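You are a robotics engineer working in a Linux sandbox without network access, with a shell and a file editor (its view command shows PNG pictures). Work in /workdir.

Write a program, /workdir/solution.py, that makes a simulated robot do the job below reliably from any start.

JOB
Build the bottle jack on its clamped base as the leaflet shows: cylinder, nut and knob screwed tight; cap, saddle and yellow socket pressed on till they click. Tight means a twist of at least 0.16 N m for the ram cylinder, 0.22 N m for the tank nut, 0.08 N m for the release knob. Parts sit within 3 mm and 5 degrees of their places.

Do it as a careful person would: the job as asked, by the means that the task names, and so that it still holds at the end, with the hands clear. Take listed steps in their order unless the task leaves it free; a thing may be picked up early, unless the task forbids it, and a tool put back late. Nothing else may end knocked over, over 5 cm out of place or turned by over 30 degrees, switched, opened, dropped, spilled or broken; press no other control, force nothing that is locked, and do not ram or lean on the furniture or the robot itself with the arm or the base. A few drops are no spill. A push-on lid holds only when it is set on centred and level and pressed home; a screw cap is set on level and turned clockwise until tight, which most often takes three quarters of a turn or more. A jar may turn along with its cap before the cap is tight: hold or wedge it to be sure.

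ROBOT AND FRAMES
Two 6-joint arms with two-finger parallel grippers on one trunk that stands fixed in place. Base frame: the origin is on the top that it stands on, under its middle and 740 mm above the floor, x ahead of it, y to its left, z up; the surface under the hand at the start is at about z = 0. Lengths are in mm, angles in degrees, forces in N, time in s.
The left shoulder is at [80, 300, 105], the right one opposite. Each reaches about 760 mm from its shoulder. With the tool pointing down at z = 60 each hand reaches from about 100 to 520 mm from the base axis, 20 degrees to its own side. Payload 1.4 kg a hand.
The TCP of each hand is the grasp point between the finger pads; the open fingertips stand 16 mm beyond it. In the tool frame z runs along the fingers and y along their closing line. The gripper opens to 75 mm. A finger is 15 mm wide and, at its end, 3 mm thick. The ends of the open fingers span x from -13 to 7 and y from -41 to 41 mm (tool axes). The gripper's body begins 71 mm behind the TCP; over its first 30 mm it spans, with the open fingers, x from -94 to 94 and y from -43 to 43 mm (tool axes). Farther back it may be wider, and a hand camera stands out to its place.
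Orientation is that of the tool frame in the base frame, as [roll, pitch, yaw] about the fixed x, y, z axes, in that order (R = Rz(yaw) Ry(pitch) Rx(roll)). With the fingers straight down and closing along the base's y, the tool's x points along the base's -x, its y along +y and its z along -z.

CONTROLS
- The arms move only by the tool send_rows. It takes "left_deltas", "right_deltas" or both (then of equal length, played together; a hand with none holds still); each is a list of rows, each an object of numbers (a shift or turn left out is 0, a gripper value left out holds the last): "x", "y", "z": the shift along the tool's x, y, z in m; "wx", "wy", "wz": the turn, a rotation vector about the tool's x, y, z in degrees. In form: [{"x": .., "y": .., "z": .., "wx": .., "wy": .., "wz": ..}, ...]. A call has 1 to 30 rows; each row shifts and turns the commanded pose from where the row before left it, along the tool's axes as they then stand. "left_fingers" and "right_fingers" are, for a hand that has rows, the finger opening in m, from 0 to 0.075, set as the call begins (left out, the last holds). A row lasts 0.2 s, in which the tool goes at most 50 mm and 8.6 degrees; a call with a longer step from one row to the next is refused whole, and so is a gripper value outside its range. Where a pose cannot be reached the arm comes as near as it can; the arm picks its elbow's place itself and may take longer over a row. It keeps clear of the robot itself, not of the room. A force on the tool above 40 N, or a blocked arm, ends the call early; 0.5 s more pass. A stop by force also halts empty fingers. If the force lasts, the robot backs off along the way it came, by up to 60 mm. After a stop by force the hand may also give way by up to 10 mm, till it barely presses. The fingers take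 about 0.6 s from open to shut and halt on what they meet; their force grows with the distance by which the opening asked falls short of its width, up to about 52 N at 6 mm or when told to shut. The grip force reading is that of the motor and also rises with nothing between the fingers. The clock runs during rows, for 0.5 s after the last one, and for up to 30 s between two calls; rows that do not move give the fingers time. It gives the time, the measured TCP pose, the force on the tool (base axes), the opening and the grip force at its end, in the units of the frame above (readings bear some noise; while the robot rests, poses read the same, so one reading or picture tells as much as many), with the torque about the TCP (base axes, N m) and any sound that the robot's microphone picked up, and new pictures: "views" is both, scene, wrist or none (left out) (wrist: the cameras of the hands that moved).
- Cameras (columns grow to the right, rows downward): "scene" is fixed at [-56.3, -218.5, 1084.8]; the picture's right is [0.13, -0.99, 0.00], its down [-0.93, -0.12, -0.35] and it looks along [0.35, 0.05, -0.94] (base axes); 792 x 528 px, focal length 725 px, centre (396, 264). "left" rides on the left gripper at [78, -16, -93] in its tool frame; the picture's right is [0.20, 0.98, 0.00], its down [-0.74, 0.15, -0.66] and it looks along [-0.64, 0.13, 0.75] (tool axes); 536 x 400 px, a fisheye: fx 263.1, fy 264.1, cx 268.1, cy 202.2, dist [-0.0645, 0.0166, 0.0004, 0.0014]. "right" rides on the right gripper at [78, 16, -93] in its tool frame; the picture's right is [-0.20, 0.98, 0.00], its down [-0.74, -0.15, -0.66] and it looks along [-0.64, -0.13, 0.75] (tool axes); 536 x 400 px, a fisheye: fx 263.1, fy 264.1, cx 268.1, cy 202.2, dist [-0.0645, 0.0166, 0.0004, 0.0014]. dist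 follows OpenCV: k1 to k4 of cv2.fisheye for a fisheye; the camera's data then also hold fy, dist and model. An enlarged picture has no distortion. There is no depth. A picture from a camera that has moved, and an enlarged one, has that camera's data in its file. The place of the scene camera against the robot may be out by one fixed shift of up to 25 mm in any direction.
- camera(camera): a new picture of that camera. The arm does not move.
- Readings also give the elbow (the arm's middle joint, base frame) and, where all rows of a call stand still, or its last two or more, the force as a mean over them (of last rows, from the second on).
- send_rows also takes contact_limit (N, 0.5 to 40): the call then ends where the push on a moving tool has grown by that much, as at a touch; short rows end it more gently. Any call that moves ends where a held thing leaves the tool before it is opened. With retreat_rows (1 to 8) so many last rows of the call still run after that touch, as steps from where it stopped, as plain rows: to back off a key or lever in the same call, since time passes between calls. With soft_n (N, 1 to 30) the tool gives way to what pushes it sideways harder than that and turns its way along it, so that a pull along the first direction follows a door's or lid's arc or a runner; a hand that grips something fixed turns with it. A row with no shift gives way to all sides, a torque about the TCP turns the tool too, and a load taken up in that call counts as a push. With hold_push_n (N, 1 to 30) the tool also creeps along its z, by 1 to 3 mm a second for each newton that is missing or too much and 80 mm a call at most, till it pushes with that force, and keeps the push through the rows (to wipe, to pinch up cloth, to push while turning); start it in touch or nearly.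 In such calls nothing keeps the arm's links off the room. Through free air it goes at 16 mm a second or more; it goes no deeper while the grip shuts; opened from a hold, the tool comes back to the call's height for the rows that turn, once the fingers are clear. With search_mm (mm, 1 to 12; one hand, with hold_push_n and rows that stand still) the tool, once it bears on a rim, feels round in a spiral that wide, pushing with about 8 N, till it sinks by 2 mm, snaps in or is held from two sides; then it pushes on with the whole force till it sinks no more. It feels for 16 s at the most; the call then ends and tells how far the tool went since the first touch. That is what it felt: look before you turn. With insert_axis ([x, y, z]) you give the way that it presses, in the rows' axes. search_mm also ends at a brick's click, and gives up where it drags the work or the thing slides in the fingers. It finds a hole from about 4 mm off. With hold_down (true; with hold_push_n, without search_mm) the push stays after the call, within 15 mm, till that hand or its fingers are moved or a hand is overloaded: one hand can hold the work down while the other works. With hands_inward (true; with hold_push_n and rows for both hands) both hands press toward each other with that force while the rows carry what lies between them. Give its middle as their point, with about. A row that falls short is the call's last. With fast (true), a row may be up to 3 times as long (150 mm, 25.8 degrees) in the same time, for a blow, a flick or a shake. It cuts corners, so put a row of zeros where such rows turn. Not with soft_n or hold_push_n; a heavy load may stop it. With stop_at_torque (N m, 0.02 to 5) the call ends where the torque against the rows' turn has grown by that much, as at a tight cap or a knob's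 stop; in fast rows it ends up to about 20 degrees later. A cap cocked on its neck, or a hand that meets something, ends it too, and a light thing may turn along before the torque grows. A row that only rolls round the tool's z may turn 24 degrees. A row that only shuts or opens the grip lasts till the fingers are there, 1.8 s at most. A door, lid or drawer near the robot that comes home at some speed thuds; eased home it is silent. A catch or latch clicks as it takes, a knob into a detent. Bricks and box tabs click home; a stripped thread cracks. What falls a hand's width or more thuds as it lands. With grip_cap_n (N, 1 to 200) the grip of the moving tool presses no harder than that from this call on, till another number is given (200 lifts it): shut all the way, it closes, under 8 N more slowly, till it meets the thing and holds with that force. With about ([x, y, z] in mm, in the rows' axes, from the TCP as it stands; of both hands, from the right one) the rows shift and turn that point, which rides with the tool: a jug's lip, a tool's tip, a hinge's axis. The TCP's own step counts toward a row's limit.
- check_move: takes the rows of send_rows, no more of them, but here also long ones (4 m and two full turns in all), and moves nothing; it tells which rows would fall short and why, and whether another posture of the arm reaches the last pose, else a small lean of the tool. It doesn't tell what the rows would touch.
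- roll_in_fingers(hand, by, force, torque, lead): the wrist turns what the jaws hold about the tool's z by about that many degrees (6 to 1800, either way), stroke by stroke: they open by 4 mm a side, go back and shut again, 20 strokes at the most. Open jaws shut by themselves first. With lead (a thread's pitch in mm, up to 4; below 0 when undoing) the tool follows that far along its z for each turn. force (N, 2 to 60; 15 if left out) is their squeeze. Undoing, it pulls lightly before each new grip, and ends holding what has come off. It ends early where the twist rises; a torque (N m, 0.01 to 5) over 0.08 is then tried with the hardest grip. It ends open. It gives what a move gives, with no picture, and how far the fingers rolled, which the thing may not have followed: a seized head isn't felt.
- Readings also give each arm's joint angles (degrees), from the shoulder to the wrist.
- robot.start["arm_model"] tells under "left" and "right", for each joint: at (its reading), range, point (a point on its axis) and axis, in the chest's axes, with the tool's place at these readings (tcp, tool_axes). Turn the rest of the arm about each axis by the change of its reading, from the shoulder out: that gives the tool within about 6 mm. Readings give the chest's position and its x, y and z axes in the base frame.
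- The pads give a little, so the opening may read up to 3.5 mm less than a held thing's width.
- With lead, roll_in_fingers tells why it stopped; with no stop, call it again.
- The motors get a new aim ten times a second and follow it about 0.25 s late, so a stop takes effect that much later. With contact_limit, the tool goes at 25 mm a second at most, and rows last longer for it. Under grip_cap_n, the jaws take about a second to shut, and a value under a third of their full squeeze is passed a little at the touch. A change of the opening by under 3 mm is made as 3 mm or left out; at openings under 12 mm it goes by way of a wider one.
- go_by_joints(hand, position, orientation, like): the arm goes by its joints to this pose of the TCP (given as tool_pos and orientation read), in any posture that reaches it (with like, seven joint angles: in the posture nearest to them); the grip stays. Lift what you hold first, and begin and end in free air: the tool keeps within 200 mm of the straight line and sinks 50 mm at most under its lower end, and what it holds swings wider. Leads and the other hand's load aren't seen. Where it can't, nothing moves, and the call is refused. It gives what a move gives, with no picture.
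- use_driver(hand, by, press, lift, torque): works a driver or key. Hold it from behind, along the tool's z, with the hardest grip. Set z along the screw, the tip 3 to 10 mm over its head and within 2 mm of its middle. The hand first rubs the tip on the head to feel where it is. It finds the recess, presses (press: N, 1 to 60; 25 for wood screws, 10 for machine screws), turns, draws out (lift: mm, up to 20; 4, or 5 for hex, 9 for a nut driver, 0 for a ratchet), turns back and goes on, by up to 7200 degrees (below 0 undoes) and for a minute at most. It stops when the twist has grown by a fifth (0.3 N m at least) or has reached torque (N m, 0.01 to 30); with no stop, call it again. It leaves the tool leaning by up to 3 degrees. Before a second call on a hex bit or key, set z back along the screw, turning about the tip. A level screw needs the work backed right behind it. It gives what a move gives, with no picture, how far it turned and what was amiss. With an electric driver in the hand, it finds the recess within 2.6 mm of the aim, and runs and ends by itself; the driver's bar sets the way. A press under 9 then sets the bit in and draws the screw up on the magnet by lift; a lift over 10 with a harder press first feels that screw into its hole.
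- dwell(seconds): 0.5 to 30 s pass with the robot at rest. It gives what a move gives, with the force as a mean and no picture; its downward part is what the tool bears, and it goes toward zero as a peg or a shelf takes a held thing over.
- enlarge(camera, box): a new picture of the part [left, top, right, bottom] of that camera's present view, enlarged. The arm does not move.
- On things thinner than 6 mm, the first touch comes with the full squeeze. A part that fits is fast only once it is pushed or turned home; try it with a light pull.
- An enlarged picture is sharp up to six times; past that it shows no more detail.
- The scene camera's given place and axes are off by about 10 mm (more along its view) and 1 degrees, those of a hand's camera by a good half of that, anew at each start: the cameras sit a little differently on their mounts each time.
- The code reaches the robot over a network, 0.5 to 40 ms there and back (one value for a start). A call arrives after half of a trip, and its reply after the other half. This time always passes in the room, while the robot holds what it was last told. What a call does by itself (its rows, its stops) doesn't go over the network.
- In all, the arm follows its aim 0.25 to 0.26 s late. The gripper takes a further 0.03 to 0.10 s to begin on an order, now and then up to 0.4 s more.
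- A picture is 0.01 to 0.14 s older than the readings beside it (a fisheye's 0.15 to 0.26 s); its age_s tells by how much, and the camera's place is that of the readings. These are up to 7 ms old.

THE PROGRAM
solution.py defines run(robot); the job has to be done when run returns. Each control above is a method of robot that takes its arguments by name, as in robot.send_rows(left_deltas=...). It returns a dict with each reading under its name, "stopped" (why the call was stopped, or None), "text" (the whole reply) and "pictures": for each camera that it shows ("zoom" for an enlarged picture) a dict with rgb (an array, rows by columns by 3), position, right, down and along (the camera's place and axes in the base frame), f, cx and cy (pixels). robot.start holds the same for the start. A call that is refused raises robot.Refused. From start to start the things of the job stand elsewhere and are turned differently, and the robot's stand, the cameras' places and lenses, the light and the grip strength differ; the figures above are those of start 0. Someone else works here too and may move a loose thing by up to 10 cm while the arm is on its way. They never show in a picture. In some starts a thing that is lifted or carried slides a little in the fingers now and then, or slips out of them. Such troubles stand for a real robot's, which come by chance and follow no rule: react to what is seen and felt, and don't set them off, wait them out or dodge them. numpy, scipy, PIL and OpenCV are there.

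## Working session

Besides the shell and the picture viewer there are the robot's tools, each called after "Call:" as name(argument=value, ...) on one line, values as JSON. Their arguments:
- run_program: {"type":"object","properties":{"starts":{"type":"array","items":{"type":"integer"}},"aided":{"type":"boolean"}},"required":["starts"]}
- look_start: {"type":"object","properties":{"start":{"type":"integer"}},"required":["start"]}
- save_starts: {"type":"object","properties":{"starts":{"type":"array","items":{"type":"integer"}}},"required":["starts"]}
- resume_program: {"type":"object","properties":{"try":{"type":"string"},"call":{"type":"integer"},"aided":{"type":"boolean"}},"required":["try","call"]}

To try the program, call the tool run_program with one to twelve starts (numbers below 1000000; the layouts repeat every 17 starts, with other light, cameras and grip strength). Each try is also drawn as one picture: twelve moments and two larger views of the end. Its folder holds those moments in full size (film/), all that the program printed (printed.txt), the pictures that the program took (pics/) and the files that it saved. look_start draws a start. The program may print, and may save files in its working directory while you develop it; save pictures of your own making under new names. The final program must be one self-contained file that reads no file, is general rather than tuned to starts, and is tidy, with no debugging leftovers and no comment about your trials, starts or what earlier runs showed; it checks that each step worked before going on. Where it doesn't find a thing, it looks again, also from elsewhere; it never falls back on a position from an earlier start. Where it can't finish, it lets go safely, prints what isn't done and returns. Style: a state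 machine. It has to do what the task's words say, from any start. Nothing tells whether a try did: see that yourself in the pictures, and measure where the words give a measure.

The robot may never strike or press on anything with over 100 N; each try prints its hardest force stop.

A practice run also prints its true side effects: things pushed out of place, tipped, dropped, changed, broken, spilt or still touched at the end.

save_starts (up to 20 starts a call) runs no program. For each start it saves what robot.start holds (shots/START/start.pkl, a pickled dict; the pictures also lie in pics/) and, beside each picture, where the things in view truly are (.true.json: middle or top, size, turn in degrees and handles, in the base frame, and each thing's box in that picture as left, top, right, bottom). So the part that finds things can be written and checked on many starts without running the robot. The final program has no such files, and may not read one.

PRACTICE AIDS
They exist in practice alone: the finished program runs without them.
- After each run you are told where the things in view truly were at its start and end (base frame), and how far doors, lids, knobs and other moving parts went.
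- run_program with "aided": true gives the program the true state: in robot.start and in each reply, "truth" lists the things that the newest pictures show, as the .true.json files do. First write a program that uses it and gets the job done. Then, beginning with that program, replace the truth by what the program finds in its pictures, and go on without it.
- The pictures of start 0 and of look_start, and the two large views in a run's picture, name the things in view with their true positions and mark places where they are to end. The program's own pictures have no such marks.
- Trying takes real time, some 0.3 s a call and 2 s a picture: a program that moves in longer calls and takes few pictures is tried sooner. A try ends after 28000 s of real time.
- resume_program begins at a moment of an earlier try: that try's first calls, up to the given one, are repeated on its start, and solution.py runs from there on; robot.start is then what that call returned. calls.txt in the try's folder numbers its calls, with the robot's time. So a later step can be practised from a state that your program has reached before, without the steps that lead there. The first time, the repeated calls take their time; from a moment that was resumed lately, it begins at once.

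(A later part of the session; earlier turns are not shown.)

```bash
cd /workdir && ls -la . src w && wc -l src/*.py w/*.py
```

```text
.:
total 120
drwxr-xr-x  9 agent agent  4096 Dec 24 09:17 .
drwxr-xr-x 22 root  root   4096 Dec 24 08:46 ..
drwxr-xr-x  2 agent agent  4096 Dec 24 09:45 __pycache__
drwxr-xr-x  2 agent agent  4096 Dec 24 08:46 pics
drwxr-xr-x 21 agent agent  4096 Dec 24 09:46 runs
drwxr-xr-x 19 agent agent  4096 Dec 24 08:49 shots
-rw-r--r--  1 agent agent 78079 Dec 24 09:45 solution.py
drwxr-xr-x  2 agent agent  4096 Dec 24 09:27 src
drwxr-xr-x  3 agent agent  4096 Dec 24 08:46 start0
drwxr-xr-x  2 agent agent  4096 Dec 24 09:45 w

src:
total 96
drwxr-xr-x 2 agent agent  4096 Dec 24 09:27 .
drwxr-xr-x 9 agent agent  4096 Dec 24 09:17 ..
-rw-r--r-- 1 agent agent  2094 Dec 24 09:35 a_geom.py
-rw-r--r-- 1 agent agent  7852 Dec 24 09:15 b_shape.py
-rw-r--r-- 1 agent agent  9657 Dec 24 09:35 c_pic.py
-rw-r--r-- 1 agent agent  3608 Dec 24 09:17 d_kin.py
-rw-r--r-- 1 agent agent  4094 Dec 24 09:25 e_models.py
-rw-r--r-- 1 agent agent  6871 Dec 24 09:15 f_rig.py
-rw-r--r-- 1 agent agent 12607 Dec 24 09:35 g_arm.py
-rw-r--r-- 1 agent agent  9640 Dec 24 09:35 h_cell.py
-rw-r--r-- 1 agent agent  8998 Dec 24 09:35 i_plan.py
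-rw-r--r-- 1 agent agent  4712 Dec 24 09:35 k_work.py

w:
total 336936
drwxr-xr-x 2 agent agent      4096 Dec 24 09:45 .
drwxr-xr-x 9 agent agent      4096 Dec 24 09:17 ..
-rw-r--r-- 1 agent agent      1111 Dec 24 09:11 D.pkl
-rw-r--r-- 1 agent agent       335 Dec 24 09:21 a1.py
-rw-r--r-- 1 agent agent      4048 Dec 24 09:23 a2.py
-rw-r--r-- 1 agent agent       722 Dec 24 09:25 a3.py
-rw-r--r-- 1 agent agent       720 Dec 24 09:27 a4.py
-rw-r--r-- 1 agent agent       585 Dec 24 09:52 a5.py
-rw-r--r-- 1 agent agent      2623 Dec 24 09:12 armfit.py
-rw-r--r-- 1 agent agent  12546661 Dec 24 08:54 base0.pkl
-rw-r--r-- 1 agent agent      1207 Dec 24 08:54 base0.py
-rw-r--r-- 1 agent agent 285288045 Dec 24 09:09 basefit.pkl
-rw-r--r-- 1 agent agent       716 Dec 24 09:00 basefit.py
-rw-r--r-- 1 agent agent       392 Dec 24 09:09 basefit2.py
-rw-r--r-- 1 agent agent      1802 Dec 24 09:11 basefit3.py
-rw-r--r-- 1 agent agent      1689 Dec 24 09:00 basem.py
-rw-r--r-- 1 agent agent        30 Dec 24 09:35 cfg.py
-rw-r--r-- 1 agent agent      3968 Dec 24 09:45 dev.py
-rw-r--r-- 1 agent agent      1959 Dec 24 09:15 dims.py
-rw-r--r-- 1 agent agent      2278 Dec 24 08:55 exp1.py
-rw-r--r-- 1 agent agent      1905 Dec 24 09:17 exp2.py
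-rw-r--r-- 1 agent agent      2021 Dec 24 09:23 exp3.py
-rw-r--r-- 1 agent agent      3060 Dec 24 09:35 exp4.py
-rw-r--r-- 1 agent agent       868 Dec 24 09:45 exp5.py
-rw-r--r-- 1 agent agent      1551 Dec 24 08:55 exp_util.py
-rw-r--r-- 1 agent agent      1629 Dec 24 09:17 fake.py
-rw-r--r-- 1 agent agent  27653985 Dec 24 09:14 fing.pkl
-rw-r--r-- 1 agent agent      1063 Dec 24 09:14 fing0.py
-rw-r--r-- 1 agent agent      1154 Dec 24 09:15 fing1.py
-rw-r--r-- 1 agent agent      1206 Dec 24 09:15 fing2.py
-rw-r--r-- 1 agent agent      1402 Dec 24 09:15 gT.pkl
-rw-r--r-- 1 agent agent       771 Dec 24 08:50 kin0.py
-rw-r--r-- 1 agent agent       783 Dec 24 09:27 lay.py
-rw-r--r-- 1 agent agent       463 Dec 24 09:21 ld.py
-rw-r--r-- 1 agent agent   2530555 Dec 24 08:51 leaf.png
-rwxr-xr-x 1 agent agent       293 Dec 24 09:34 lg
-rw-r--r-- 1 agent agent      1133 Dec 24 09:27 lib.py
-rw-r--r-- 1 agent agent   2459182 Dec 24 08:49 m0.png
-rw-r--r-- 1 agent agent   2571539 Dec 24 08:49 m1.png
-rw-r--r-- 1 agent agent   2596054 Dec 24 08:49 m2.png
-rw-r--r-- 1 agent agent   2529781 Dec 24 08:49 m3.png
-rw-r--r-- 1 agent agent    654782 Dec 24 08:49 m4.png
-rwxr-xr-x 1 agent agent       167 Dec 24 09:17 mk.sh
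-rw-r--r-- 1 agent agent       609 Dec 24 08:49 mont.py
-rw-r--r-- 1 agent agent       366 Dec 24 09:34 ov.py
-rw-r--r-- 1 agent agent   2176614 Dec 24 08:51 parts.png
-rw-r--r-- 1 agent agent    950827 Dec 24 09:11 poses.pkl
-rw-r--r-- 1 agent agent   1076288 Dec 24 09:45 t.png
-rw-r--r-- 1 agent agent   1806781 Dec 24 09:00 t2.png
-rw-r--r-- 1 agent agent       491 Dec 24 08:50 tab.py
    94 src/a_geom.py
   173 src/b_shape.py
   185 src/c_pic.py
    77 src/d_kin.py
    72 src/e_models.py
   149 src/f_rig.py
   256 src/g_arm.py
   170 src/h_cell.py
   179 src/i_plan.py
   116 src/k_work.py
    11 w/a1.py
    60 w/a2.py
    15 w/a3.py
    12 w/a4.py
    14 w/a5.py
    52 w/armfit.py
    18 w/base0.py
    16 w/basefit.py
    10 w/basefit2.py
    29 w/basefit3.py
    22 w/basem.py
     1 w/cfg.py
    51 w/dev.py
    35 w/dims.py
    37 w/exp1.py
    33 w/exp2.py
    31 w/exp3.py
    59 w/exp4.py
    11 w/exp5.py
    31 w/exp_util.py
    27 w/fake.py
    17 w/fing0.py
    22 w/fing1.py
    18 w/fing2.py
    18 w/kin0.py
    12 w/lay.py
     6 w/ld.py
    19 w/lib.py
    12 w/mont.py
     7 w/ov.py
     9 w/tab.py
  2186 total
```

```bash
cd /workdir && cat src/a_geom.py src/b_shape.py src/c_pic.py
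```

```text
import dataclasses
import functools
import itertools
import math
import re

import cv2
import numpy as np
from scipy.spatial import ConvexHull
from scipy.spatial.distance import cdist
from scipy.spatial.transform import Rotation

EX, EY, EZ = np.eye(3)
HANDS = ("left", "right")


# ---------------------------------------------------------------------------
# Poses (4 x 4 matrices, mm) and twists (shift in mm, then turn in degrees)
# ---------------------------------------------------------------------------

def unit(v):
    v = np.asarray(v, float)
    return v / np.maximum(np.linalg.norm(v, axis=-1, keepdims=True), 1e-12)


def norm(v):
    return float(np.linalg.norm(v))


def rot(vector_deg):
    return cv2.Rodrigues(np.radians(np.asarray(vector_deg, float)))[0]


def rotvec(R):
    return Rotation.from_matrix(R[:3, :3]).as_rotvec(degrees=True)


def pose(p=(0, 0, 0), R=None):
    T = np.eye(4)
    T[:3, 3] = p
    if R is not None:
        T[:3, :3] = R
    return T


def spin(degrees):
    return pose(R=rot(EZ * degrees))


def inv(T):
    return pose(-T[:3, :3].T @ T[:3, 3], T[:3, :3].T)


def apply(T, X):
    return np.asarray(X, float) @ T[:3, :3].T + T[:3, 3]


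def shifted(T, d):
    return pose(T[:3, 3] + d, T[:3, :3])


def twisted(T, twist):
    """T shifted, and turned about its own origin, along the parent's axes."""
    return pose(T[:3, 3] + twist[:3], rot(twist[3:]) @ T[:3, :3])


def twist_between(A, B):
    return np.r_[B[:3, 3] - A[:3, 3], rotvec(B[:3, :3] @ A[:3, :3].T)]


def angle_between(a, b):
    return math.degrees(math.acos(float(np.clip(unit(a) @ unit(b), -1, 1))))


def swing(a, b):
    """The shortest turn that takes direction a to direction b."""
    axis = np.cross(a, b)
    if norm(axis) < 1e-9:
        axis = np.cross(a, EX if abs(a[0]) < 0.9 else EY)
    return rot(unit(axis) * angle_between(a, b))


def heading(v):
    return math.degrees(math.atan2(v[1], v[0]))


def wrap(degrees):
    return (degrees + 180.0) % 360.0 - 180.0


def skew(v):
    return np.array([[0, -v[2], v[1]], [v[2], 0, -v[0]], [-v[1], v[0], 0.0]])


# ---------------------------------------------------------------------------
# Solids: a distance field (for sight lines and clearance) and their edges
# ---------------------------------------------------------------------------

def edge_rows(points, tangents, roundness=0.0):
    """Edge samples: point, tangent, and the radius of the surface around it."""
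    points = np.atleast_2d(points)
    rows = np.zeros((len(points), 7))
    rows[:, :3], rows[:, 3:6], rows[:, 6] = points, tangents, roundness
    return np.vstack([rows, rows * [1, 1, 1, 1, 1, 1, -1]]) if roundness else rows


def line_edges(a, b, roundness=0.0, step=2.5):
    a, b = np.asarray(a, float), np.asarray(b, float)
    n = max(1, int(round(norm(b - a) / step)))
    return edge_rows(a + np.outer((np.arange(n) + 0.5) / n, b - a), unit(b - a), roundness)


def circle_edges(r, z, at=(0, 0), start=0.0, sweep=360.0, roundness=0.0):
    n = max(3, int((20 + 1.6 * round(r)) * sweep / 360))
    a = np.radians(start + sweep * (np.arange(n) + 0.5) / n)
    c, s = np.cos(a), np.sin(a)
    return edge_rows(np.c_[at[0] + r * c, at[1] + r * s, np.full(n, z)], np.c_[-s, c, 0 * c], roundness)


class Round:
    """An upright cylinder, cone or tube."""

    def __init__(self, z0, z1, r, top=None, bore=0.0, at=(0, 0), frame=None):
        self.z0, self.z1, self.r0, self.r1 = z0, z1, r, r if top is None else top
        self.bore, self.at, self.frame = bore, at, frame

    def distance(self, X):
        r = np.hypot(X[..., 0] - self.at[0], X[..., 1] - self.at[1])
        z = X[..., 2]
        side = r - self.r0
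        if self.r1 != self.r0:
            side = side - (self.r1 - self.r0) * np.clip((z - self.z0) / (self.z1 - self.z0), 0, 1)
        if self.bore:
            side = np.maximum(side, self.bore - r)
        return extruded(side, z, self.z0, self.z1)

    def blocks(self, X, D, margin):
        t0, t1 = between_heights(X, D, self.z0 - margin, self.z1 + margin)
        P, D = X[:, :2] - self.at, D[:, :2]
        nearest = np.clip(-(P * D).sum(1) / ((D * D).sum(1) + 1e-9), t0, t1)
        hit = (t0 < t1) & (np.hypot(*(P + nearest[:, None] * D).T) < min(self.r0, self.r1) + margin)
        return hit & leaves_bore(P, D, t0, t1, self.bore - margin) if self.bore else hit

    def edges(self):
        rows = [circle_edges(self.r0, self.z0, self.at), circle_edges(self.r1, self.z1, self.at)]
        if self.bore:
            rows += [circle_edges(self.bore, z, self.at) for z in (self.z0, self.z1)]
        if self.r0 == self.r1:
            step = 2.5 if self.z1 - self.z0 > 30 else 1.2
            rows.append(line_edges((*self.at, self.z0), (*self.at, self.z1), self.r0, step))
        return np.vstack(rows)


class Hull:
    """A convex solid on these corners, with edges between the listed pairs, and perhaps a bore along z."""

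    def __init__(self, corners, lines=(), bore=0.0, frame=None):
        self.corners, self.lines, self.bore, self.frame = np.array(corners, float), lines, bore, frame
        planes = np.unique(np.round(ConvexHull(self.corners).equations, 5), axis=0)
        self.normals, self.offsets = planes[:, :3].T, -planes[:, 3]

    def distance(self, X):
        d = (X @ self.normals - self.offsets).max(-1)
        return np.maximum(d, self.bore - np.hypot(X[..., 0], X[..., 1])) if self.bore else d

    def blocks(self, X, D, margin):
        rate = D @ self.normals + 1e-12
        t = (self.offsets + margin - X @ self.normals) / rate
        t0, t1 = np.where(rate < 0, t, 0).max(1).clip(0, 2), np.where(rate > 0, t, 1).min(1).clip(-1, 1)
        return (t0 < t1) & leaves_bore(X[:, :2], D[:, :2], t0, t1, self.bore - margin) if self.bore else t0 < t1

    def edges(self):
        rows = [line_edges(self.corners[a], self.corners[b]) for a, b in self.lines]
        if self.bore:
            rows.append(circle_edges(self.bore, self.corners[:, 2].max()))
        return np.vstack(rows + [np.zeros((0, 7))])


def prism(outline, z0, z1, smooth=False, **more):
    n = len(outline)
    lines = [(k + level, (k + 1) % n + level) for k in range(n) for level in (0, n)]
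    lines += [] if smooth else [(k, k + n) for k in range(n)]
    return Hull([(*xy, z) for z in (z0, z1) for xy in outline], lines, **more)


def box(x0, x1, y0, y1, z0, z1, **more):
    return prism([(x0, y0), (x1, y0), (x1, y1), (x0, y1)], z0, z1, **more)


def rounded(x0, x1, y0, y1, r):
    """The outline of a rectangle with rounded corners."""
    centres = ((x1 - r, y1 - r), (x0 + r, y1 - r), (x0 + r, y0 + r), (x1 - r, y0 + r))
    return [(x + r * math.cos(a), y + r * math.sin(a)) for k, (x, y) in enumerate(centres)
            for a in np.linspace(k, k + 1, 7 if r > 8 else 4) * math.pi / 2]


def extruded(side, z, z0, z1):
    ends = np.maximum(z0 - z, z - z1)
    return np.hypot(np.maximum(side, 0), np.maximum(ends, 0)) + np.minimum(np.maximum(side, ends), 0)


def between_heights(X, D, z0, z1):
    """The stretch of each line from X to X + D that lies between two heights."""
    rate = D[:, 2] + 1e-12
    a, b = (z0 - X[:, 2]) / rate, (z1 - X[:, 2]) / rate
    return np.maximum(np.minimum(a, b), 0), np.minimum(np.maximum(a, b), 1)


def leaves_bore(P, D, t0, t1, bore):
    return np.maximum(np.hypot(*(P + t0[:, None] * D).T), np.hypot(*(P + t1[:, None] * D).T)) > bore


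def hexagon(across_flats, at=(0, 0), start=0.0):
    a = np.radians(start + 60 * np.arange(6))
    return np.c_[np.cos(a), np.sin(a)] * across_flats / math.sqrt(3) + at


class Shape:
    """A rigid thing made of solids."""

    def __init__(self, *solids):
        self.solids = [(s, None if s.frame is None else inv(s.frame)) for s in solids]
        self.last_view = None
        rows = []
        for solid in solids:
            e = solid.edges()
            if solid.frame is not None:
                e[:, :3], e[:, 3:6] = apply(solid.frame, e[:, :3]), e[:, 3:6] @ solid.frame[:3, :3].T
            rows.append(e)
        self.rows = np.vstack(rows)
        reach = np.abs(self.rows[:, 6:]) * np.sqrt(np.maximum(1 - self.rows[:, 3:6] ** 2, 0))
        self.low, self.high = (self.rows[:, :3] - reach).min(0), (self.rows[:, :3] + reach).max(0)
        self.middle, self.radius = (self.low + self.high) / 2, norm(self.high - self.low) / 2
        self.corners = np.array([[(self.low, self.high)[k >> i & 1][i] for i in range(3)] for k in range(8)])

    def distance(self, X, within=1.0):
        """Signed distance of points in the shape's frame; exact up to `within`."""
        d = np.maximum(self.low - X, X - self.high).max(-1)
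        near = d < within
        if near.any():
            Y = X[near]
            d[near] = np.min([s.distance(Y if back is None else apply(back, Y)) for s, back in self.solids], 0)
        return d

    def hides(self, X, eye, margin=-0.12):
        """Which of these points the shape covers from the eye."""
        hit, D = np.zeros(len(X), bool), eye - X
        for solid, back in self.solids:
            hit |= solid.blocks(*((X, D) if back is None else (apply(back, X), D @ back[:3, :3].T)), margin)
        return hit

    def outline(self, eye):
        """Points and tangents of all edges, as they appear from the eye."""
        X, T, r = self.rows[:, :3], self.rows[:, 3:6], self.rows[:, 6:]
        to_eye = eye - X
        to_eye -= T * (to_eye * T).sum(1, keepdims=True)
        far = np.maximum(np.linalg.norm(to_eye, axis=1, keepdims=True), np.abs(r) + 1e-6)
        s = np.abs(r) / far
        return X + (r * np.sqrt(1 - s * s) * np.cross(T, to_eye) + np.abs(r) * s * to_eye) / far, T

    def visible_edges(self, eye):
        X, T = self.outline(eye)
        if self.last_view is None or norm(eye - self.last_view[0]) > 0.015 * norm(eye - self.middle):
            self.last_view = eye, ~self.hides(X, eye) & (self.distance(X) > -0.12)
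        return X[self.last_view[1]], T[self.last_view[1]]


# ---------------------------------------------------------------------------
# Pictures, and fitting a shape's edges to them
# ---------------------------------------------------------------------------

class Picture:
    """An undistorted picture; points are given in its camera's frame."""

    def __init__(self, data, sharpest=math.inf):
        scale = max(0.5, min(1.0, math.ceil(8 * min(sharpest / data["f"], 1)) / 8))
        self.rgb = cv2.resize(np.ascontiguousarray(data["rgb"]), None, fx=scale, fy=scale, interpolation=cv2.INTER_AREA)
        self.f, self.centre = scale * data["f"], scale * np.array([data["cx"], data["cy"]]) - 0.5
        self.size = np.array(self.rgb.shape[1::-1])
        self.told = camera_pose(data)
        self.tone = cv2.GaussianBlur(np.sqrt(self.rgb.astype(np.float32) + 12) * 20, (0, 0), 0.8)
        self.maps = {}
        self.grain = max(0.25, float(np.median(np.linalg.norm(np.diff(self.tone[::4], axis=1), axis=2))))

    def project(self, X):
        return self.centre + self.f * X[..., :2] / np.maximum(X[..., 2:], 1.0)

    def ray(self, uv):
        xy = (np.asarray(uv, float) - self.centre) / self.f
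        return unit(np.concatenate([xy, np.ones_like(xy[..., :1])], -1))

    def contains(self, uv, border=3):
        return ((uv >= border) & (uv <= self.size - 1 - border)).all(-1)

    def edge_normals(self, X, T):
        along = unit(self.project(X + 0.1 * T) - self.project(X))
        return np.c_[-along[:, 1], along[:, 0]]

    def edge_profiles(self, uv, normals, reach):
        """How clearly an edge runs across each normal, from -reach to reach pixels (0 to 1), and its slope."""
        steps = np.arange(-reach - 1, reach + 2)
        along = np.c_[normals[:, 1], -normals[:, 0]]
        lines = []
        for side in (-2.0, 0.0, 2.0):
            at = (uv[:, None] + steps[:, None] * normals[:, None] + side * along[:, None]).astype(np.float32)
            lines.append(cv2.remap(self.tone, at, None, cv2.INTER_LINEAR, borderMode=cv2.BORDER_REPLICATE))
        mean = sum(lines) / 3
        across = np.linalg.norm(mean[:, 2:] - mean[:, :-2], axis=2) / 2
        lengthwise = np.linalg.norm(lines[2] - lines[0], axis=2)[:, 1:-1] / 4
        return across ** 2 / (across ** 2 + 6 * lengthwise ** 2 + (1.6 * self.grain) ** 2), across

    def nearest_edges(self, uv, normals, spread):
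        """Offset along each normal to the likeliest edge, and how clear that edge is."""
        reach = int(2.5 * spread + 2)
        clear, slope = self.edge_profiles(uv, normals, reach)
        steps = np.arange(-reach + 1, reach)
        before, here, after = slope[:, :-2], slope[:, 1:-1], slope[:, 2:]
        worth = clear[:, 1:-1] * here ** 0.5 * np.exp(-0.5 * (steps / (spread + 0.7)) ** 2)
        worth *= (here >= before) & (here > after)
        i, k = np.arange(len(uv)), worth.argmax(1)
        bend = np.minimum(before[i, k] - 2 * here[i, k] + after[i, k], -1e-6)
        offset = steps[k] + np.clip(0.5 * (before[i, k] - after[i, k]) / bend, -0.5, 0.5)
        return offset, np.where(worth[i, k] > 0, clear[i, k + 1], 0.0)

    def direction_maps(self, shrink):
        """For each of twelve directions, a small map of how clearly an edge faces that way."""
        if shrink not in self.maps:
            w, h = self.size // shrink
            small = cv2.resize(self.tone[:h * shrink, :w * shrink], (w, h), interpolation=cv2.INTER_AREA)
            gx, gy = (cv2.Sobel(small, -1, *d, scale=0.125) for d in ((1, 0), (0, 1)))
            xx, xy, yy = (gx * gx).sum(2), (gx * gy).sum(2), (gy * gy).sum(2)
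            energy = xx + yy + 2.5 ** 2 + self.grain ** 2
            maps = []
            for a in np.arange(12) * math.pi / 6:
                facing = np.maximum((xx - yy) * math.cos(a) + 2 * xy * math.sin(a), 0) / energy
                m = (facing * facing / np.maximum((xx + yy) / energy, 1e-3)).astype(np.float32)
                maps.append(cv2.GaussianBlur(m, (0, 0), 0.7))
            busy = cv2.GaussianBlur(sum(maps) / 12, (0, 0), 2.5)
            self.maps[shrink] = np.array(maps) - 0.7 * busy
        return self.maps[shrink]

    def shift_scores(self, uv, normals, shrink, reach):
        """Mean edge support of these samples for every shift within reach (in shrunk pixels)."""
        maps = np.pad(self.direction_maps(shrink), ((0, 0), (2 * reach + 1,) * 2, (2 * reach + 1,) * 2))
        cells = np.round((uv + 0.5) / shrink - 0.5).astype(int) + reach + 1
        facing = np.round(np.arctan2(normals[:, 1], normals[:, 0]) * 12 / math.pi).astype(int) % 12
        n = 2 * reach + 1
        total = np.zeros((n, n), np.float32)
        for (u, v), k in zip(cells, facing):
            if 0 <= u <= maps.shape[2] - n and 0 <= v <= maps.shape[1] - n:
                total += maps[k, v:v + n, u:u + n]
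        return total / max(len(uv), 1)


def camera_pose(data):
    U, _, V = np.linalg.svd(np.column_stack([data["right"], data["down"], data["along"]]))
    return pose(data["position"], U @ V)


class Fit:
    """A shape's pose in a picture's camera frame, refined on the picture's edges.

    `guess` and `cov` are the prior. `hidden(X)` tells which points other things cover.
    """

    def __init__(self, picture, shape, guess, cov, hidden=None):
        self.picture, self.shape, self.guess, self.hidden = picture, shape, guess, hidden
        self.prior = np.linalg.inv(cov)
        self.T, self.info, self.pull = guess, np.zeros((6, 6)), np.zeros(6)
        self.score, self.share = 0.0, 0.0

    def samples(self, T, covered=True):
        X, tangents = self.shape.visible_edges(inv(T)[:3, 3])
        X, tangents = apply(T, X), tangents @ T[:3, :3].T
        keep = (X[:, 2] > 15) & (np.abs((unit(X) * tangents).sum(1)) < 0.985)
        if covered:
            keep &= self.picture.contains(self.picture.project(X))
            if self.hidden and keep.any():
                keep[keep] = ~self.hidden(X[keep])
            self.share = float(keep.mean()) if len(keep) else 0.0
        return X[keep], self.picture.edge_normals(X[keep], tangents[keep])

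    def jacobian(self, X, normals, T):
        g = np.c_[normals, -(normals * X[:, :2]).sum(1) / X[:, 2]] * (self.picture.f / X[:, 2:])
        return np.c_[g, np.radians(np.cross(X - T[:3, 3], g))]

    def solve(self, J, offsets, weights, T):
        info = (J.T * weights) @ J
        pull = (J.T * weights) @ offsets
        return np.linalg.solve(info + self.prior, pull - self.prior @ twist_between(self.guess, T)), info, pull

    def refine(self, spreads=(4, 2.5, 1.5, 1, 0.8)):
        for spread in spreads:
            X, normals = self.samples(self.T)
            if len(X) < 12:
                self.score = 0.0
                return self
            offsets, clear = self.picture.nearest_edges(self.picture.project(X), normals, spread)
            J, left = self.jacobian(X, normals, self.T), offsets
            trust = 1 / (0.6 ** 2 + 0.07 ** 2 * len(X))
            for width in (1.5, 0.9, 0.6, 0.45):
                agree = clear / (1 + (left / (width * spread + 0.5)) ** 2) ** 2
                step, self.info, pull = self.solve(J, offsets, agree * trust, self.T)
                left = offsets - J @ step
            self.T, self.pull = twisted(self.T, step), pull - self.info @ step
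            self.score = float(np.mean(clear * np.exp(-0.5 * (left / 1.3) ** 2)))
        return self

    def starts(self, variants, count):
        """The likeliest poses, found by sliding the outline of each variant over the picture."""
        picture, found = self.picture, []
        middle = apply(self.guess, self.shape.middle)
        J = self.jacobian(np.array([middle, middle]), np.eye(2), self.guess)
        extent = picture.f * self.shape.radius / max(middle[2], 30)
        shrink = int(np.clip(extent / 35, 1, 5))
        cov = J @ np.linalg.solve(self.prior, J.T) / shrink ** 2 + np.eye(2)
        reach = int(min(3.2 * math.sqrt(cov.diagonal().max()), 260 / shrink))
        shifts = np.stack(np.meshgrid(*[np.arange(-reach, reach + 1)] * 2), -1)
        unlikely = 0.008 * ((shifts @ np.linalg.inv(cov)) * shifts).sum(-1)
        for T in variants:
            X, normals = self.samples(T, covered=reach < 15)
            if len(X) < 12:
                continue
            X, normals = X[::len(X) // 250 + 1], normals[::len(X) // 250 + 1]
            scores = picture.shift_scores(picture.project(X), normals, shrink, reach) - unlikely
            peaks = np.argwhere(scores >= cv2.dilate(scores, np.ones((5, 5))))
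            for v, u in peaks[np.argsort(-scores[tuple(peaks.T)])[:count]]:
                gain = np.linalg.solve(self.prior, J.T) @ np.linalg.inv((cov - 0.99 * np.eye(2)) * shrink ** 2)
                found.append((scores[v, u], twisted(T, gain @ (shifts[v, u] * shrink))))
        found.sort(key=lambda f: -f[0])
        return [T for score, T in found[:count] if score > 0.75 * found[0][0]], shrink

    def search(self, variants=None, count=3):
        """The best of the fits from several starts."""
        starts, shrink = self.starts(variants or [self.guess], count)
        best = None
        for self.T in starts:
            self.refine([2.0 * shrink, 1.3 * shrink, 0.8 * shrink + 0.5, 0.4 * shrink + 0.6])
            off = twist_between(self.guess, self.T)
            merit = self.score * min(1.0, 0.6 + self.share) - 0.003 * off @ self.prior @ off
            if best is None or merit > best[0]:
                best = merit, self.T
        if best is None:
            return self
        self.T = best[1]
        return self.refine((1.5, 1, 0.8))


def spreads(*sigmas):
    return np.diag(np.square(np.array(sigmas, float)))
```

```bash
cd /workdir && cat src/d_kin.py src/e_models.py src/f_rig.py
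```

```text
# ---------------------------------------------------------------------------
# Arm kinematics. Joint angles are zero with the upper arm upright, the forearm
# ahead and the fingers down; both arms turn about the same axes.
# ---------------------------------------------------------------------------

ARM_FOOT = {"left": np.array([60.0, 300.0, 0.0]), "right": np.array([60.0, -300.0, 0.0])}
JOINT_POINTS = np.array([(0, 0, 64.1), (20, 0, 105), (20, 0, 369), (265, 0, 429), (265, 0, 355), (265, 0, 319.75)])
JOINT_AXES = np.array([EZ, EY, EY, EY, EX, EZ])
TOOL_AT_ZERO = pose((221, 0, 188.75), np.diag([-1.0, 1.0, -1.0]))
WRIST_IN_TOOL = np.array([-44.0, 0.0, -166.25])
JOINT_LOW = np.array([-148.0, -88.0, -88.0, -178.0, -88.0, -118.0])
JOINT_HIGH = np.array([148.0, 118.0, 85.0, -2.0, 88.0, 118.0])


def chain(hand, q):
    """Joint points, joint axes and the tool pose at these joint angles."""
    T, points, axes = pose(ARM_FOOT[hand]), [], []
    for point, axis, angle in zip(JOINT_POINTS, JOINT_AXES, q):
        points.append(apply(T, point))
        axes.append(T[:3, :3] @ axis)
        R = rot(axis * angle)
        T = T @ pose(point - R @ point, R)
    return np.array(points), np.array(axes), T @ TOOL_AT_ZERO


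def forward(hand, q):
    """The tool pose at these joint angles; q may be a stack."""
    q, T = np.radians(q), pose(ARM_FOOT[hand])
    for k, (point, axis) in enumerate(zip(JOINT_POINTS, JOINT_AXES)):
        angle, K = q[..., k, None, None], np.zeros((4, 4))
        K[:3, :3], K[:3, 3] = skew(axis), -skew(axis) @ point
        T = T @ (np.eye(4) + np.sin(angle) * K + (1 - np.cos(angle)) * (K @ K))
    return T @ TOOL_AT_ZERO


def joints_for(hand, T):
    """Joint angles for one tool pose or a stack of them; NaN where the arm is too short."""
    R = T[..., :3, :3]
    w = T[..., :3, 3] + R @ WRIST_IN_TOOL - ARM_FOOT[hand]
    yaw = np.arctan2(w[..., 1], w[..., 0])
    c, s = np.cos(yaw)[..., None], np.sin(yaw)[..., None]
    M = R * [-1, 1, -1]
    ahead, aside = c * M[..., 0, :] + s * M[..., 1, :], c * M[..., 1, :] - s * M[..., 0, :]
    pitch = np.arctan2(ahead[..., 2], M[..., 2, 2])
    r = np.hypot(w[..., 0], w[..., 1]) + 74 * np.sin(pitch) - 20
    z = w[..., 2] + 74 * np.cos(pitch) - 105
    upper, fore, span = 264.0, math.hypot(245, 60), np.hypot(r, z)
    with np.errstate(invalid="ignore"):
        bend = np.arccos((span ** 2 - upper ** 2 - fore ** 2) / (2 * upper * fore))
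    shoulder = np.arctan2(r, z) - np.arctan2(fore * np.sin(bend), upper + fore * np.cos(bend))
    elbow = bend - math.atan2(245, 60)
    return np.degrees(np.stack([yaw, shoulder, elbow, pitch - shoulder - elbow,
                                -np.arcsin(np.clip(aside[..., 2], -1, 1)),
                                np.arctan2(aside[..., 0], aside[..., 1])], -1))


def joint_margin(q):
    """Degrees left to the nearest joint limit or to the stretched elbow; below zero if out of reach."""
    margin = np.minimum(np.minimum(q - JOINT_LOW, JOINT_HIGH - q).min(-1), q[..., 2] + 58)
    return np.nan_to_num(margin, nan=-90.0)


def reading_pose(reply, hand):
    R = Rotation.from_euler("xyz", reply[hand + "_orientation"], degrees=True).as_matrix()
    return pose(reply[hand + "_tool_pos"], R)


def rows_along(poses):
    """Rows for send_rows that lead from the first of these poses through the others."""
    rows = []
    for A, B in zip(poses, poses[1:]):
        step = inv(A) @ B
        values = np.r_[step[:3, 3] / 1000, rotvec(step)]
        rows.append({k: round(float(v), 6) for k, v in zip(("x", "y", "z", "wx", "wy", "wz"), values)})
    return rows


# ---------------------------------------------------------------------------
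# The things of the job. A part's origin is the middle of its foot, z is its
# axis. The jack's origin is on the table under the ram, x toward the pump.
# ---------------------------------------------------------------------------

Z_TO_X = np.array([[0, 0, 1.0], [1, 0, 0], [0, 1, 0]])
Z_TO_Y = rot(EX * -90)


def jack_shape():
    arc = 5.73 * np.array([(math.cos(a), math.sin(a)) for a in np.linspace(0, math.pi, 7)])
    solids = [
        prism(rounded(-41.6, 113.6, -57.6, 49.6, 13.5), 2.3, 16.6, smooth=True),
        Hull(prism(rounded(-40, 112, -56, 48, 12), 10, 18).corners),
        Round(18.2, 26.6, 24.25, bore=16.43),
        Round(18.2, 33.75, 9.8, bore=4.12, at=(50, -40)),
        Round(18.2, 23.9, 10, at=(50, 34)),
        Round(23.9, 30.65, 5.71, at=(50, 34)),
        Round(30.65, 32, 5.71, 4.34, at=(50, 34)),
        Round(18.2, 59.7, 10.94, bore=6.06, at=(92, -2)),
        prism(np.vstack([arc + (0, 78.35), (0, 23.8) - arc]), -2.8, 2.8, smooth=True, frame=pose((92, 28, 0), Z_TO_X)),
    ]
    for x in (-52, 124):
        solids += [prism(hexagon(12.93, (x, -34), 30), 25.25, 30.4), box(x - 19.3, x + 19.3, -43.3, -24.6, 18.2, 25)]
    return Shape(*solids)


@functools.lru_cache(maxsize=32)
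def hand_shape(opening):
    """The fingers and the gripper's body in the tool frame."""
    solids = [Hull(box(-94, 5, -43, 43, -83, -60).corners), Hull(box(-73, -15, -29, 29, -200, -83).corners)]
    knee = [(6, 0.57, -11.75), (-30.4, 0.59, -11.75), (6, 7.7, -11.75), (-30.4, 7.7, -11.75)]
    tip = [(5.7, 0, 16), (-5.8, 0, 16), (5.7, 2.9, 16), (-5.8, 2.9, 16)]
    root = [(6.2, 0, -40), (-64, 0, -40), (6.2, 19.26, -40), (-64, 19.26, -40)]
    heel = [(x, y, z) for x in (6, -93) for y in (0, 24) for z in (-50, -65)]
    for side in (1, -1):
        for corners, lines in ((knee + tip, [(1, 5), (2, 6), (3, 7), (4, 5), (4, 6), (6, 7)]),
                               (knee + root, [(2, 6)]), (root + heel, [])):
            solids.append(Hull((np.array(corners) + (0, opening / 2, 0)) * (1, side, 1), lines))
    return Shape(*solids)


def mouth(r, z, at):
    """The rim of a hole in a top face."""
    return Round(z - 0.01, z, r, at=at)


SHAPES = {
    "jack": jack_shape(),
    "knob": Shape(Round(0.5, 11.5, 3.97), Round(11.5, 14.55, 7.05), Round(14.55, 22.25, 4.5),
                  Round(22.25, 32, 11.85), Round(32, 33, 11.85, 11.05)),
    "cap": Shape(Round(0, 7.8, 9, bore=6), Round(7.8, 13.46, 9), Round(13.46, 15, 9, 7.5)),
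    "seal": Shape(Round(0.2, 3.25, 29, bore=24.9)),
    "cylinder": Shape(Round(0, 7.6, 16, bore=12.47), Round(7.6, 102.2, 16, bore=12.47),
                      Round(102.2, 111.2, 16, bore=12.47), Round(111.2, 112, 16, 15.5, bore=12.47)),
    "ram": Shape(Round(0, 1.2, 10.9, 12), Round(1.2, 132.8, 12), Round(132.8, 134, 12, 10.9),
                 Round(134, 140.8, 6.95), Round(140.8, 142, 6.95, 5.75)),
    "tank": Shape(Round(0.15, 99.85, 28, bore=24.92)),
    "nut": Shape(Round(0.3, 9.6, 28, bore=16.4), prism(hexagon(43.5), 9.6, 22.7, bore=12.87)),
    "saddle": Shape(Round(0, 7.85, 15, bore=7.3), Round(7.85, 15, 15)),
    "plunger": Shape(Round(0, 1.5, 4.5, 5.95), Round(1.5, 58.5, 5.95), Round(58.5, 60, 5.95, 4.5)),
    "socket": Shape(Round(-32, 32, 9.55, bore=7.5, frame=pose((0, 0, 22.3), Z_TO_Y)), box(-9.1, -6.4, -14, 31.9, 0, 9.9),
                    box(6.4, 9.1, -14, 31.9, 0, 9.9), box(-9.1, 9.1, -14, 31.9, 9.9, 13.1)),
    "rack": Shape(box(-32, 32, -93, 93, 0, 26), mouth(7, 26, (0, -65)), mouth(13, 26, (0, -7)), mouth(16.8, 26, (0, 59))),
    "rest": Shape(box(-40, 40, -36, 36, 0, 4), box(-40, 40, -16, -8, 4, 12), box(-40, 40, 8, 16, 4, 12)),
    "stand": Shape(box(-45, 45, -32, 32, 0, 6), box(-45, -5, -32, 32, 6, 22), box(14, 38, -32, 32, 6, 12),
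                   mouth(4.4, 22, (-25, 0))),
    "leaflet": Shape(Hull([(-210, -94, 6), (210, -94, 6), (210, 56, 264), (-210, 56, 264), (-210, 100, 0), (210, 100, 0),
                           (-210, -94, 0), (210, -94, 0)], [(0, 1), (1, 2), (2, 3), (3, 0)])),
}


# ---------------------------------------------------------------------------
# Self-calibration: where the hands and cameras truly are, given the readings
# ---------------------------------------------------------------------------

LINK_MASSES = ((1, 1.47, 0.5), (2, 0.98, 0.5), (3, 0.47, 0.7), (4, 0.40, 0.8))
HAND_MASS = 0.7
FIRST_JOINT_PLAY = 0.11
JOINT_SCATTER = np.array([0.06, 0.035, 0.035, 0.05, 0.05, 0.05])


def gravity_torques(points, axes, tool, load):
    weights = [(k, mass, points[k] + (points[k + 1] - points[k]) * share) for k, mass, share in LINK_MASSES]
    weights += [(5, HAND_MASS, apply(tool, (-40, 0, -85))), (5, load, tool[:3, 3])]
    torques = np.zeros(6)
    for k, mass, place in weights:
        arm = place - points[:k + 1]
        torques[:k + 1] += 9.81e-3 * mass * (arm[:, 0] * axes[:k + 1, 1] - arm[:, 1] * axes[:k + 1, 0])
    return torques


def turn_columns(points, axes, at):
    """The twist at a point for one degree about each of these axes."""
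    return np.vstack([np.radians(np.cross(axes, at - points)).T, axes.T])


def twist_columns(R, origin, at):
    """The twist at a point for a unit twist along the axes R through an origin."""
    return np.hstack([np.vstack([R, np.zeros((3, 3))]), turn_columns(origin, R.T, at)])


def both(R):
    return np.kron(np.eye(2), R[:3, :3])


class Stance:
    """What is known of an arm at one moment, as read."""

    def __init__(self, hand, q, play=0.0, load=0.0):
        self.hand, self.q, self.play = hand, q, play
        self.torques = gravity_torques(*chain(hand, q), load)


class Rig:
    """Least-squares estimate of the jack's place and of the errors of arms and cameras.

    Each arm has joint offsets, a foot twist, joint flex and a camera twist, six numbers each.
    """

    FIRST = {"scene": 3, "left": 9, "right": 33}

    def __init__(self, mounts):
        self.mounts = mounts
        arm_mean = np.r_[0, 0.4, 0.4, 0, 0, 0, 0, 0, -1.5, 0, -1.0, 0, 0, 0.036, 0.03, 0.25, 0.8, 2.0, np.zeros(6)]
        arm_sigma = np.r_[1.5, 0.7, 0.8, 2.5, 1.2, 3.5, 1, 1.2, 1.5, 0.3, 0.5, 0.1,
                          0.01, 0.008, 0.025, 0.08, 0.15, 0.6, 5, 5, 5, 0.5, 0.5, 0.5]
        self.mean = np.r_[350, 0, -90, np.zeros(6), arm_mean, arm_mean]
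        self.sigma = np.r_[1000, 1000, 200, 18, 18, 18, 1, 1, 1, arm_sigma, arm_sigma]
        self.x, self.cov, self.sightings = self.mean.copy(), np.diag(self.sigma ** 2), []

    def errors(self, hand):
        return self.x[self.FIRST[hand]:][:24].reshape(4, 6)

    def jack(self):
        return pose((self.x[0], self.x[1], 0), rot(EZ * self.x[2]))

    def foot(self, hand):
        return twisted(pose(ARM_FOOT[hand]), self.errors(hand)[1]) @ pose(-ARM_FOOT[hand])

    def mount(self, hand):
        return twisted(self.mounts[hand], self.errors(hand)[3])

    def scene(self):
        return twisted(self.mounts["scene"], self.x[3:9])

    def true_joints(self, stance):
        offsets, _, flex, _ = self.errors(stance.hand)
        return stance.q + offsets + flex * stance.torques + np.r_[stance.play, np.zeros(5)]

    def tool(self, stance):
        return self.foot(stance.hand) @ forward(stance.hand, self.true_joints(stance))

    def camera(self, stance):
        return self.scene() if stance is None else self.tool(stance) @ self.mount(stance.hand)

    def joints(self, hand, T):
        """Joint readings that bring the tool to about these true poses."""
        return joints_for(hand, inv(self.foot(hand)) @ T) - self.errors(hand)[0]

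    def reading_for(self, hand, T, play, load):
        """The pose that the arm reads when its tool truly is at T."""
        wanted = joints_for(hand, inv(self.foot(hand)) @ T)
        q = wanted - self.errors(hand)[0]
        return forward(hand, q + wanted - self.true_joints(Stance(hand, q, play, load)))

    def camera_columns(self, stance, at):
        """How the estimate moves a point that rides with a camera, and that point's scatter."""
        J = np.zeros((6, len(self.x)))
        if stance is None:
            J[:, 3:9] = twist_columns(np.eye(3), self.scene()[:3, 3], at)
            return J, spreads(0.1, 0.1, 0.1, 0.02, 0.02, 0.02)
        points, axes, tool = chain(stance.hand, self.true_joints(stance))
        foot = self.foot(stance.hand)
        joints = turn_columns(apply(foot, points), axes @ foot[:3, :3].T, at)
        tool = foot @ tool
        J[:, self.FIRST[stance.hand]:][:, :24] = np.hstack([
            joints, twist_columns(np.eye(3), ARM_FOOT[stance.hand], at), joints * stance.torques,
            twist_columns(tool[:3, :3], (tool @ self.mount(stance.hand))[:3, 3], at)])
        return J, (joints * JOINT_SCATTER ** 2) @ joints.T + spreads(0.12, 0.12, 0.12, 0.03, 0.03, 0.03)

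    def expect_jack(self, stance):
        """The jack in a camera's frame, its dependence on the estimate, and its scatter."""
        jack, to_camera = self.jack(), inv(self.camera(stance))
        J, scatter = self.camera_columns(stance, jack[:3, 3])
        J[[0, 1, 5], [0, 1, 2]] = -1
        return to_camera @ jack, -both(to_camera) @ J, both(to_camera) @ scatter @ both(to_camera).T

    def expect_fingers(self, stance):
        """The tool in its own camera's frame, likewise."""
        mount, J = self.mount(stance.hand), np.zeros((6, len(self.x)))
        J[:, self.FIRST[stance.hand] + 18:][:, :6] = -both(inv(mount)) @ twist_columns(np.eye(3), mount[:3, 3], np.zeros(3))
        return inv(mount), J, spreads(0.1, 0.1, 0.3, 0.3, 0.3, 0.1)

    def expect_thing(self, stance, T):
        """A thing at T in a camera's frame, and the doubt that the camera's own place adds."""
        to_camera = inv(self.camera(stance))
        J, scatter = self.camera_columns(stance, T[:3, 3])
        return to_camera @ T, both(to_camera) @ (J @ self.cov @ J.T + scatter) @ both(to_camera).T

    def prior(self, expect, stance):
        T, J, scatter = expect(stance)
        return T, 2 * (J @ self.cov @ J.T + scatter)

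    def learn(self, expect, stance, fit):
        self.sightings.append({"expect": expect, "stance": stance, "fit": (fit.T, fit.info, fit.pull), "x": None})
        for _ in range(5):
            H, g = np.diag(self.sigma ** -2.0), self.mean / self.sigma ** 2
            for s in self.sightings:
                if s["x"] is None or np.abs(s["x"] - self.x).max() > 0.4:
                    (T, J, scatter), (seen, info, pull) = s["expect"](s["stance"]), s["fit"]
                    soften = np.linalg.inv(np.eye(6) + info @ scatter)
                    s.update(x=self.x, H=J.T @ soften @ info @ J,
                             g=J.T @ soften @ (info @ (twist_between(T, seen) + J @ self.x) + pull))
                H, g = H + s["H"], g + s["g"]
            before, self.cov = self.x, np.linalg.inv(H)
            self.x = self.cov @ g
            if np.abs(before - self.x).max() < 0.4:
                break
```

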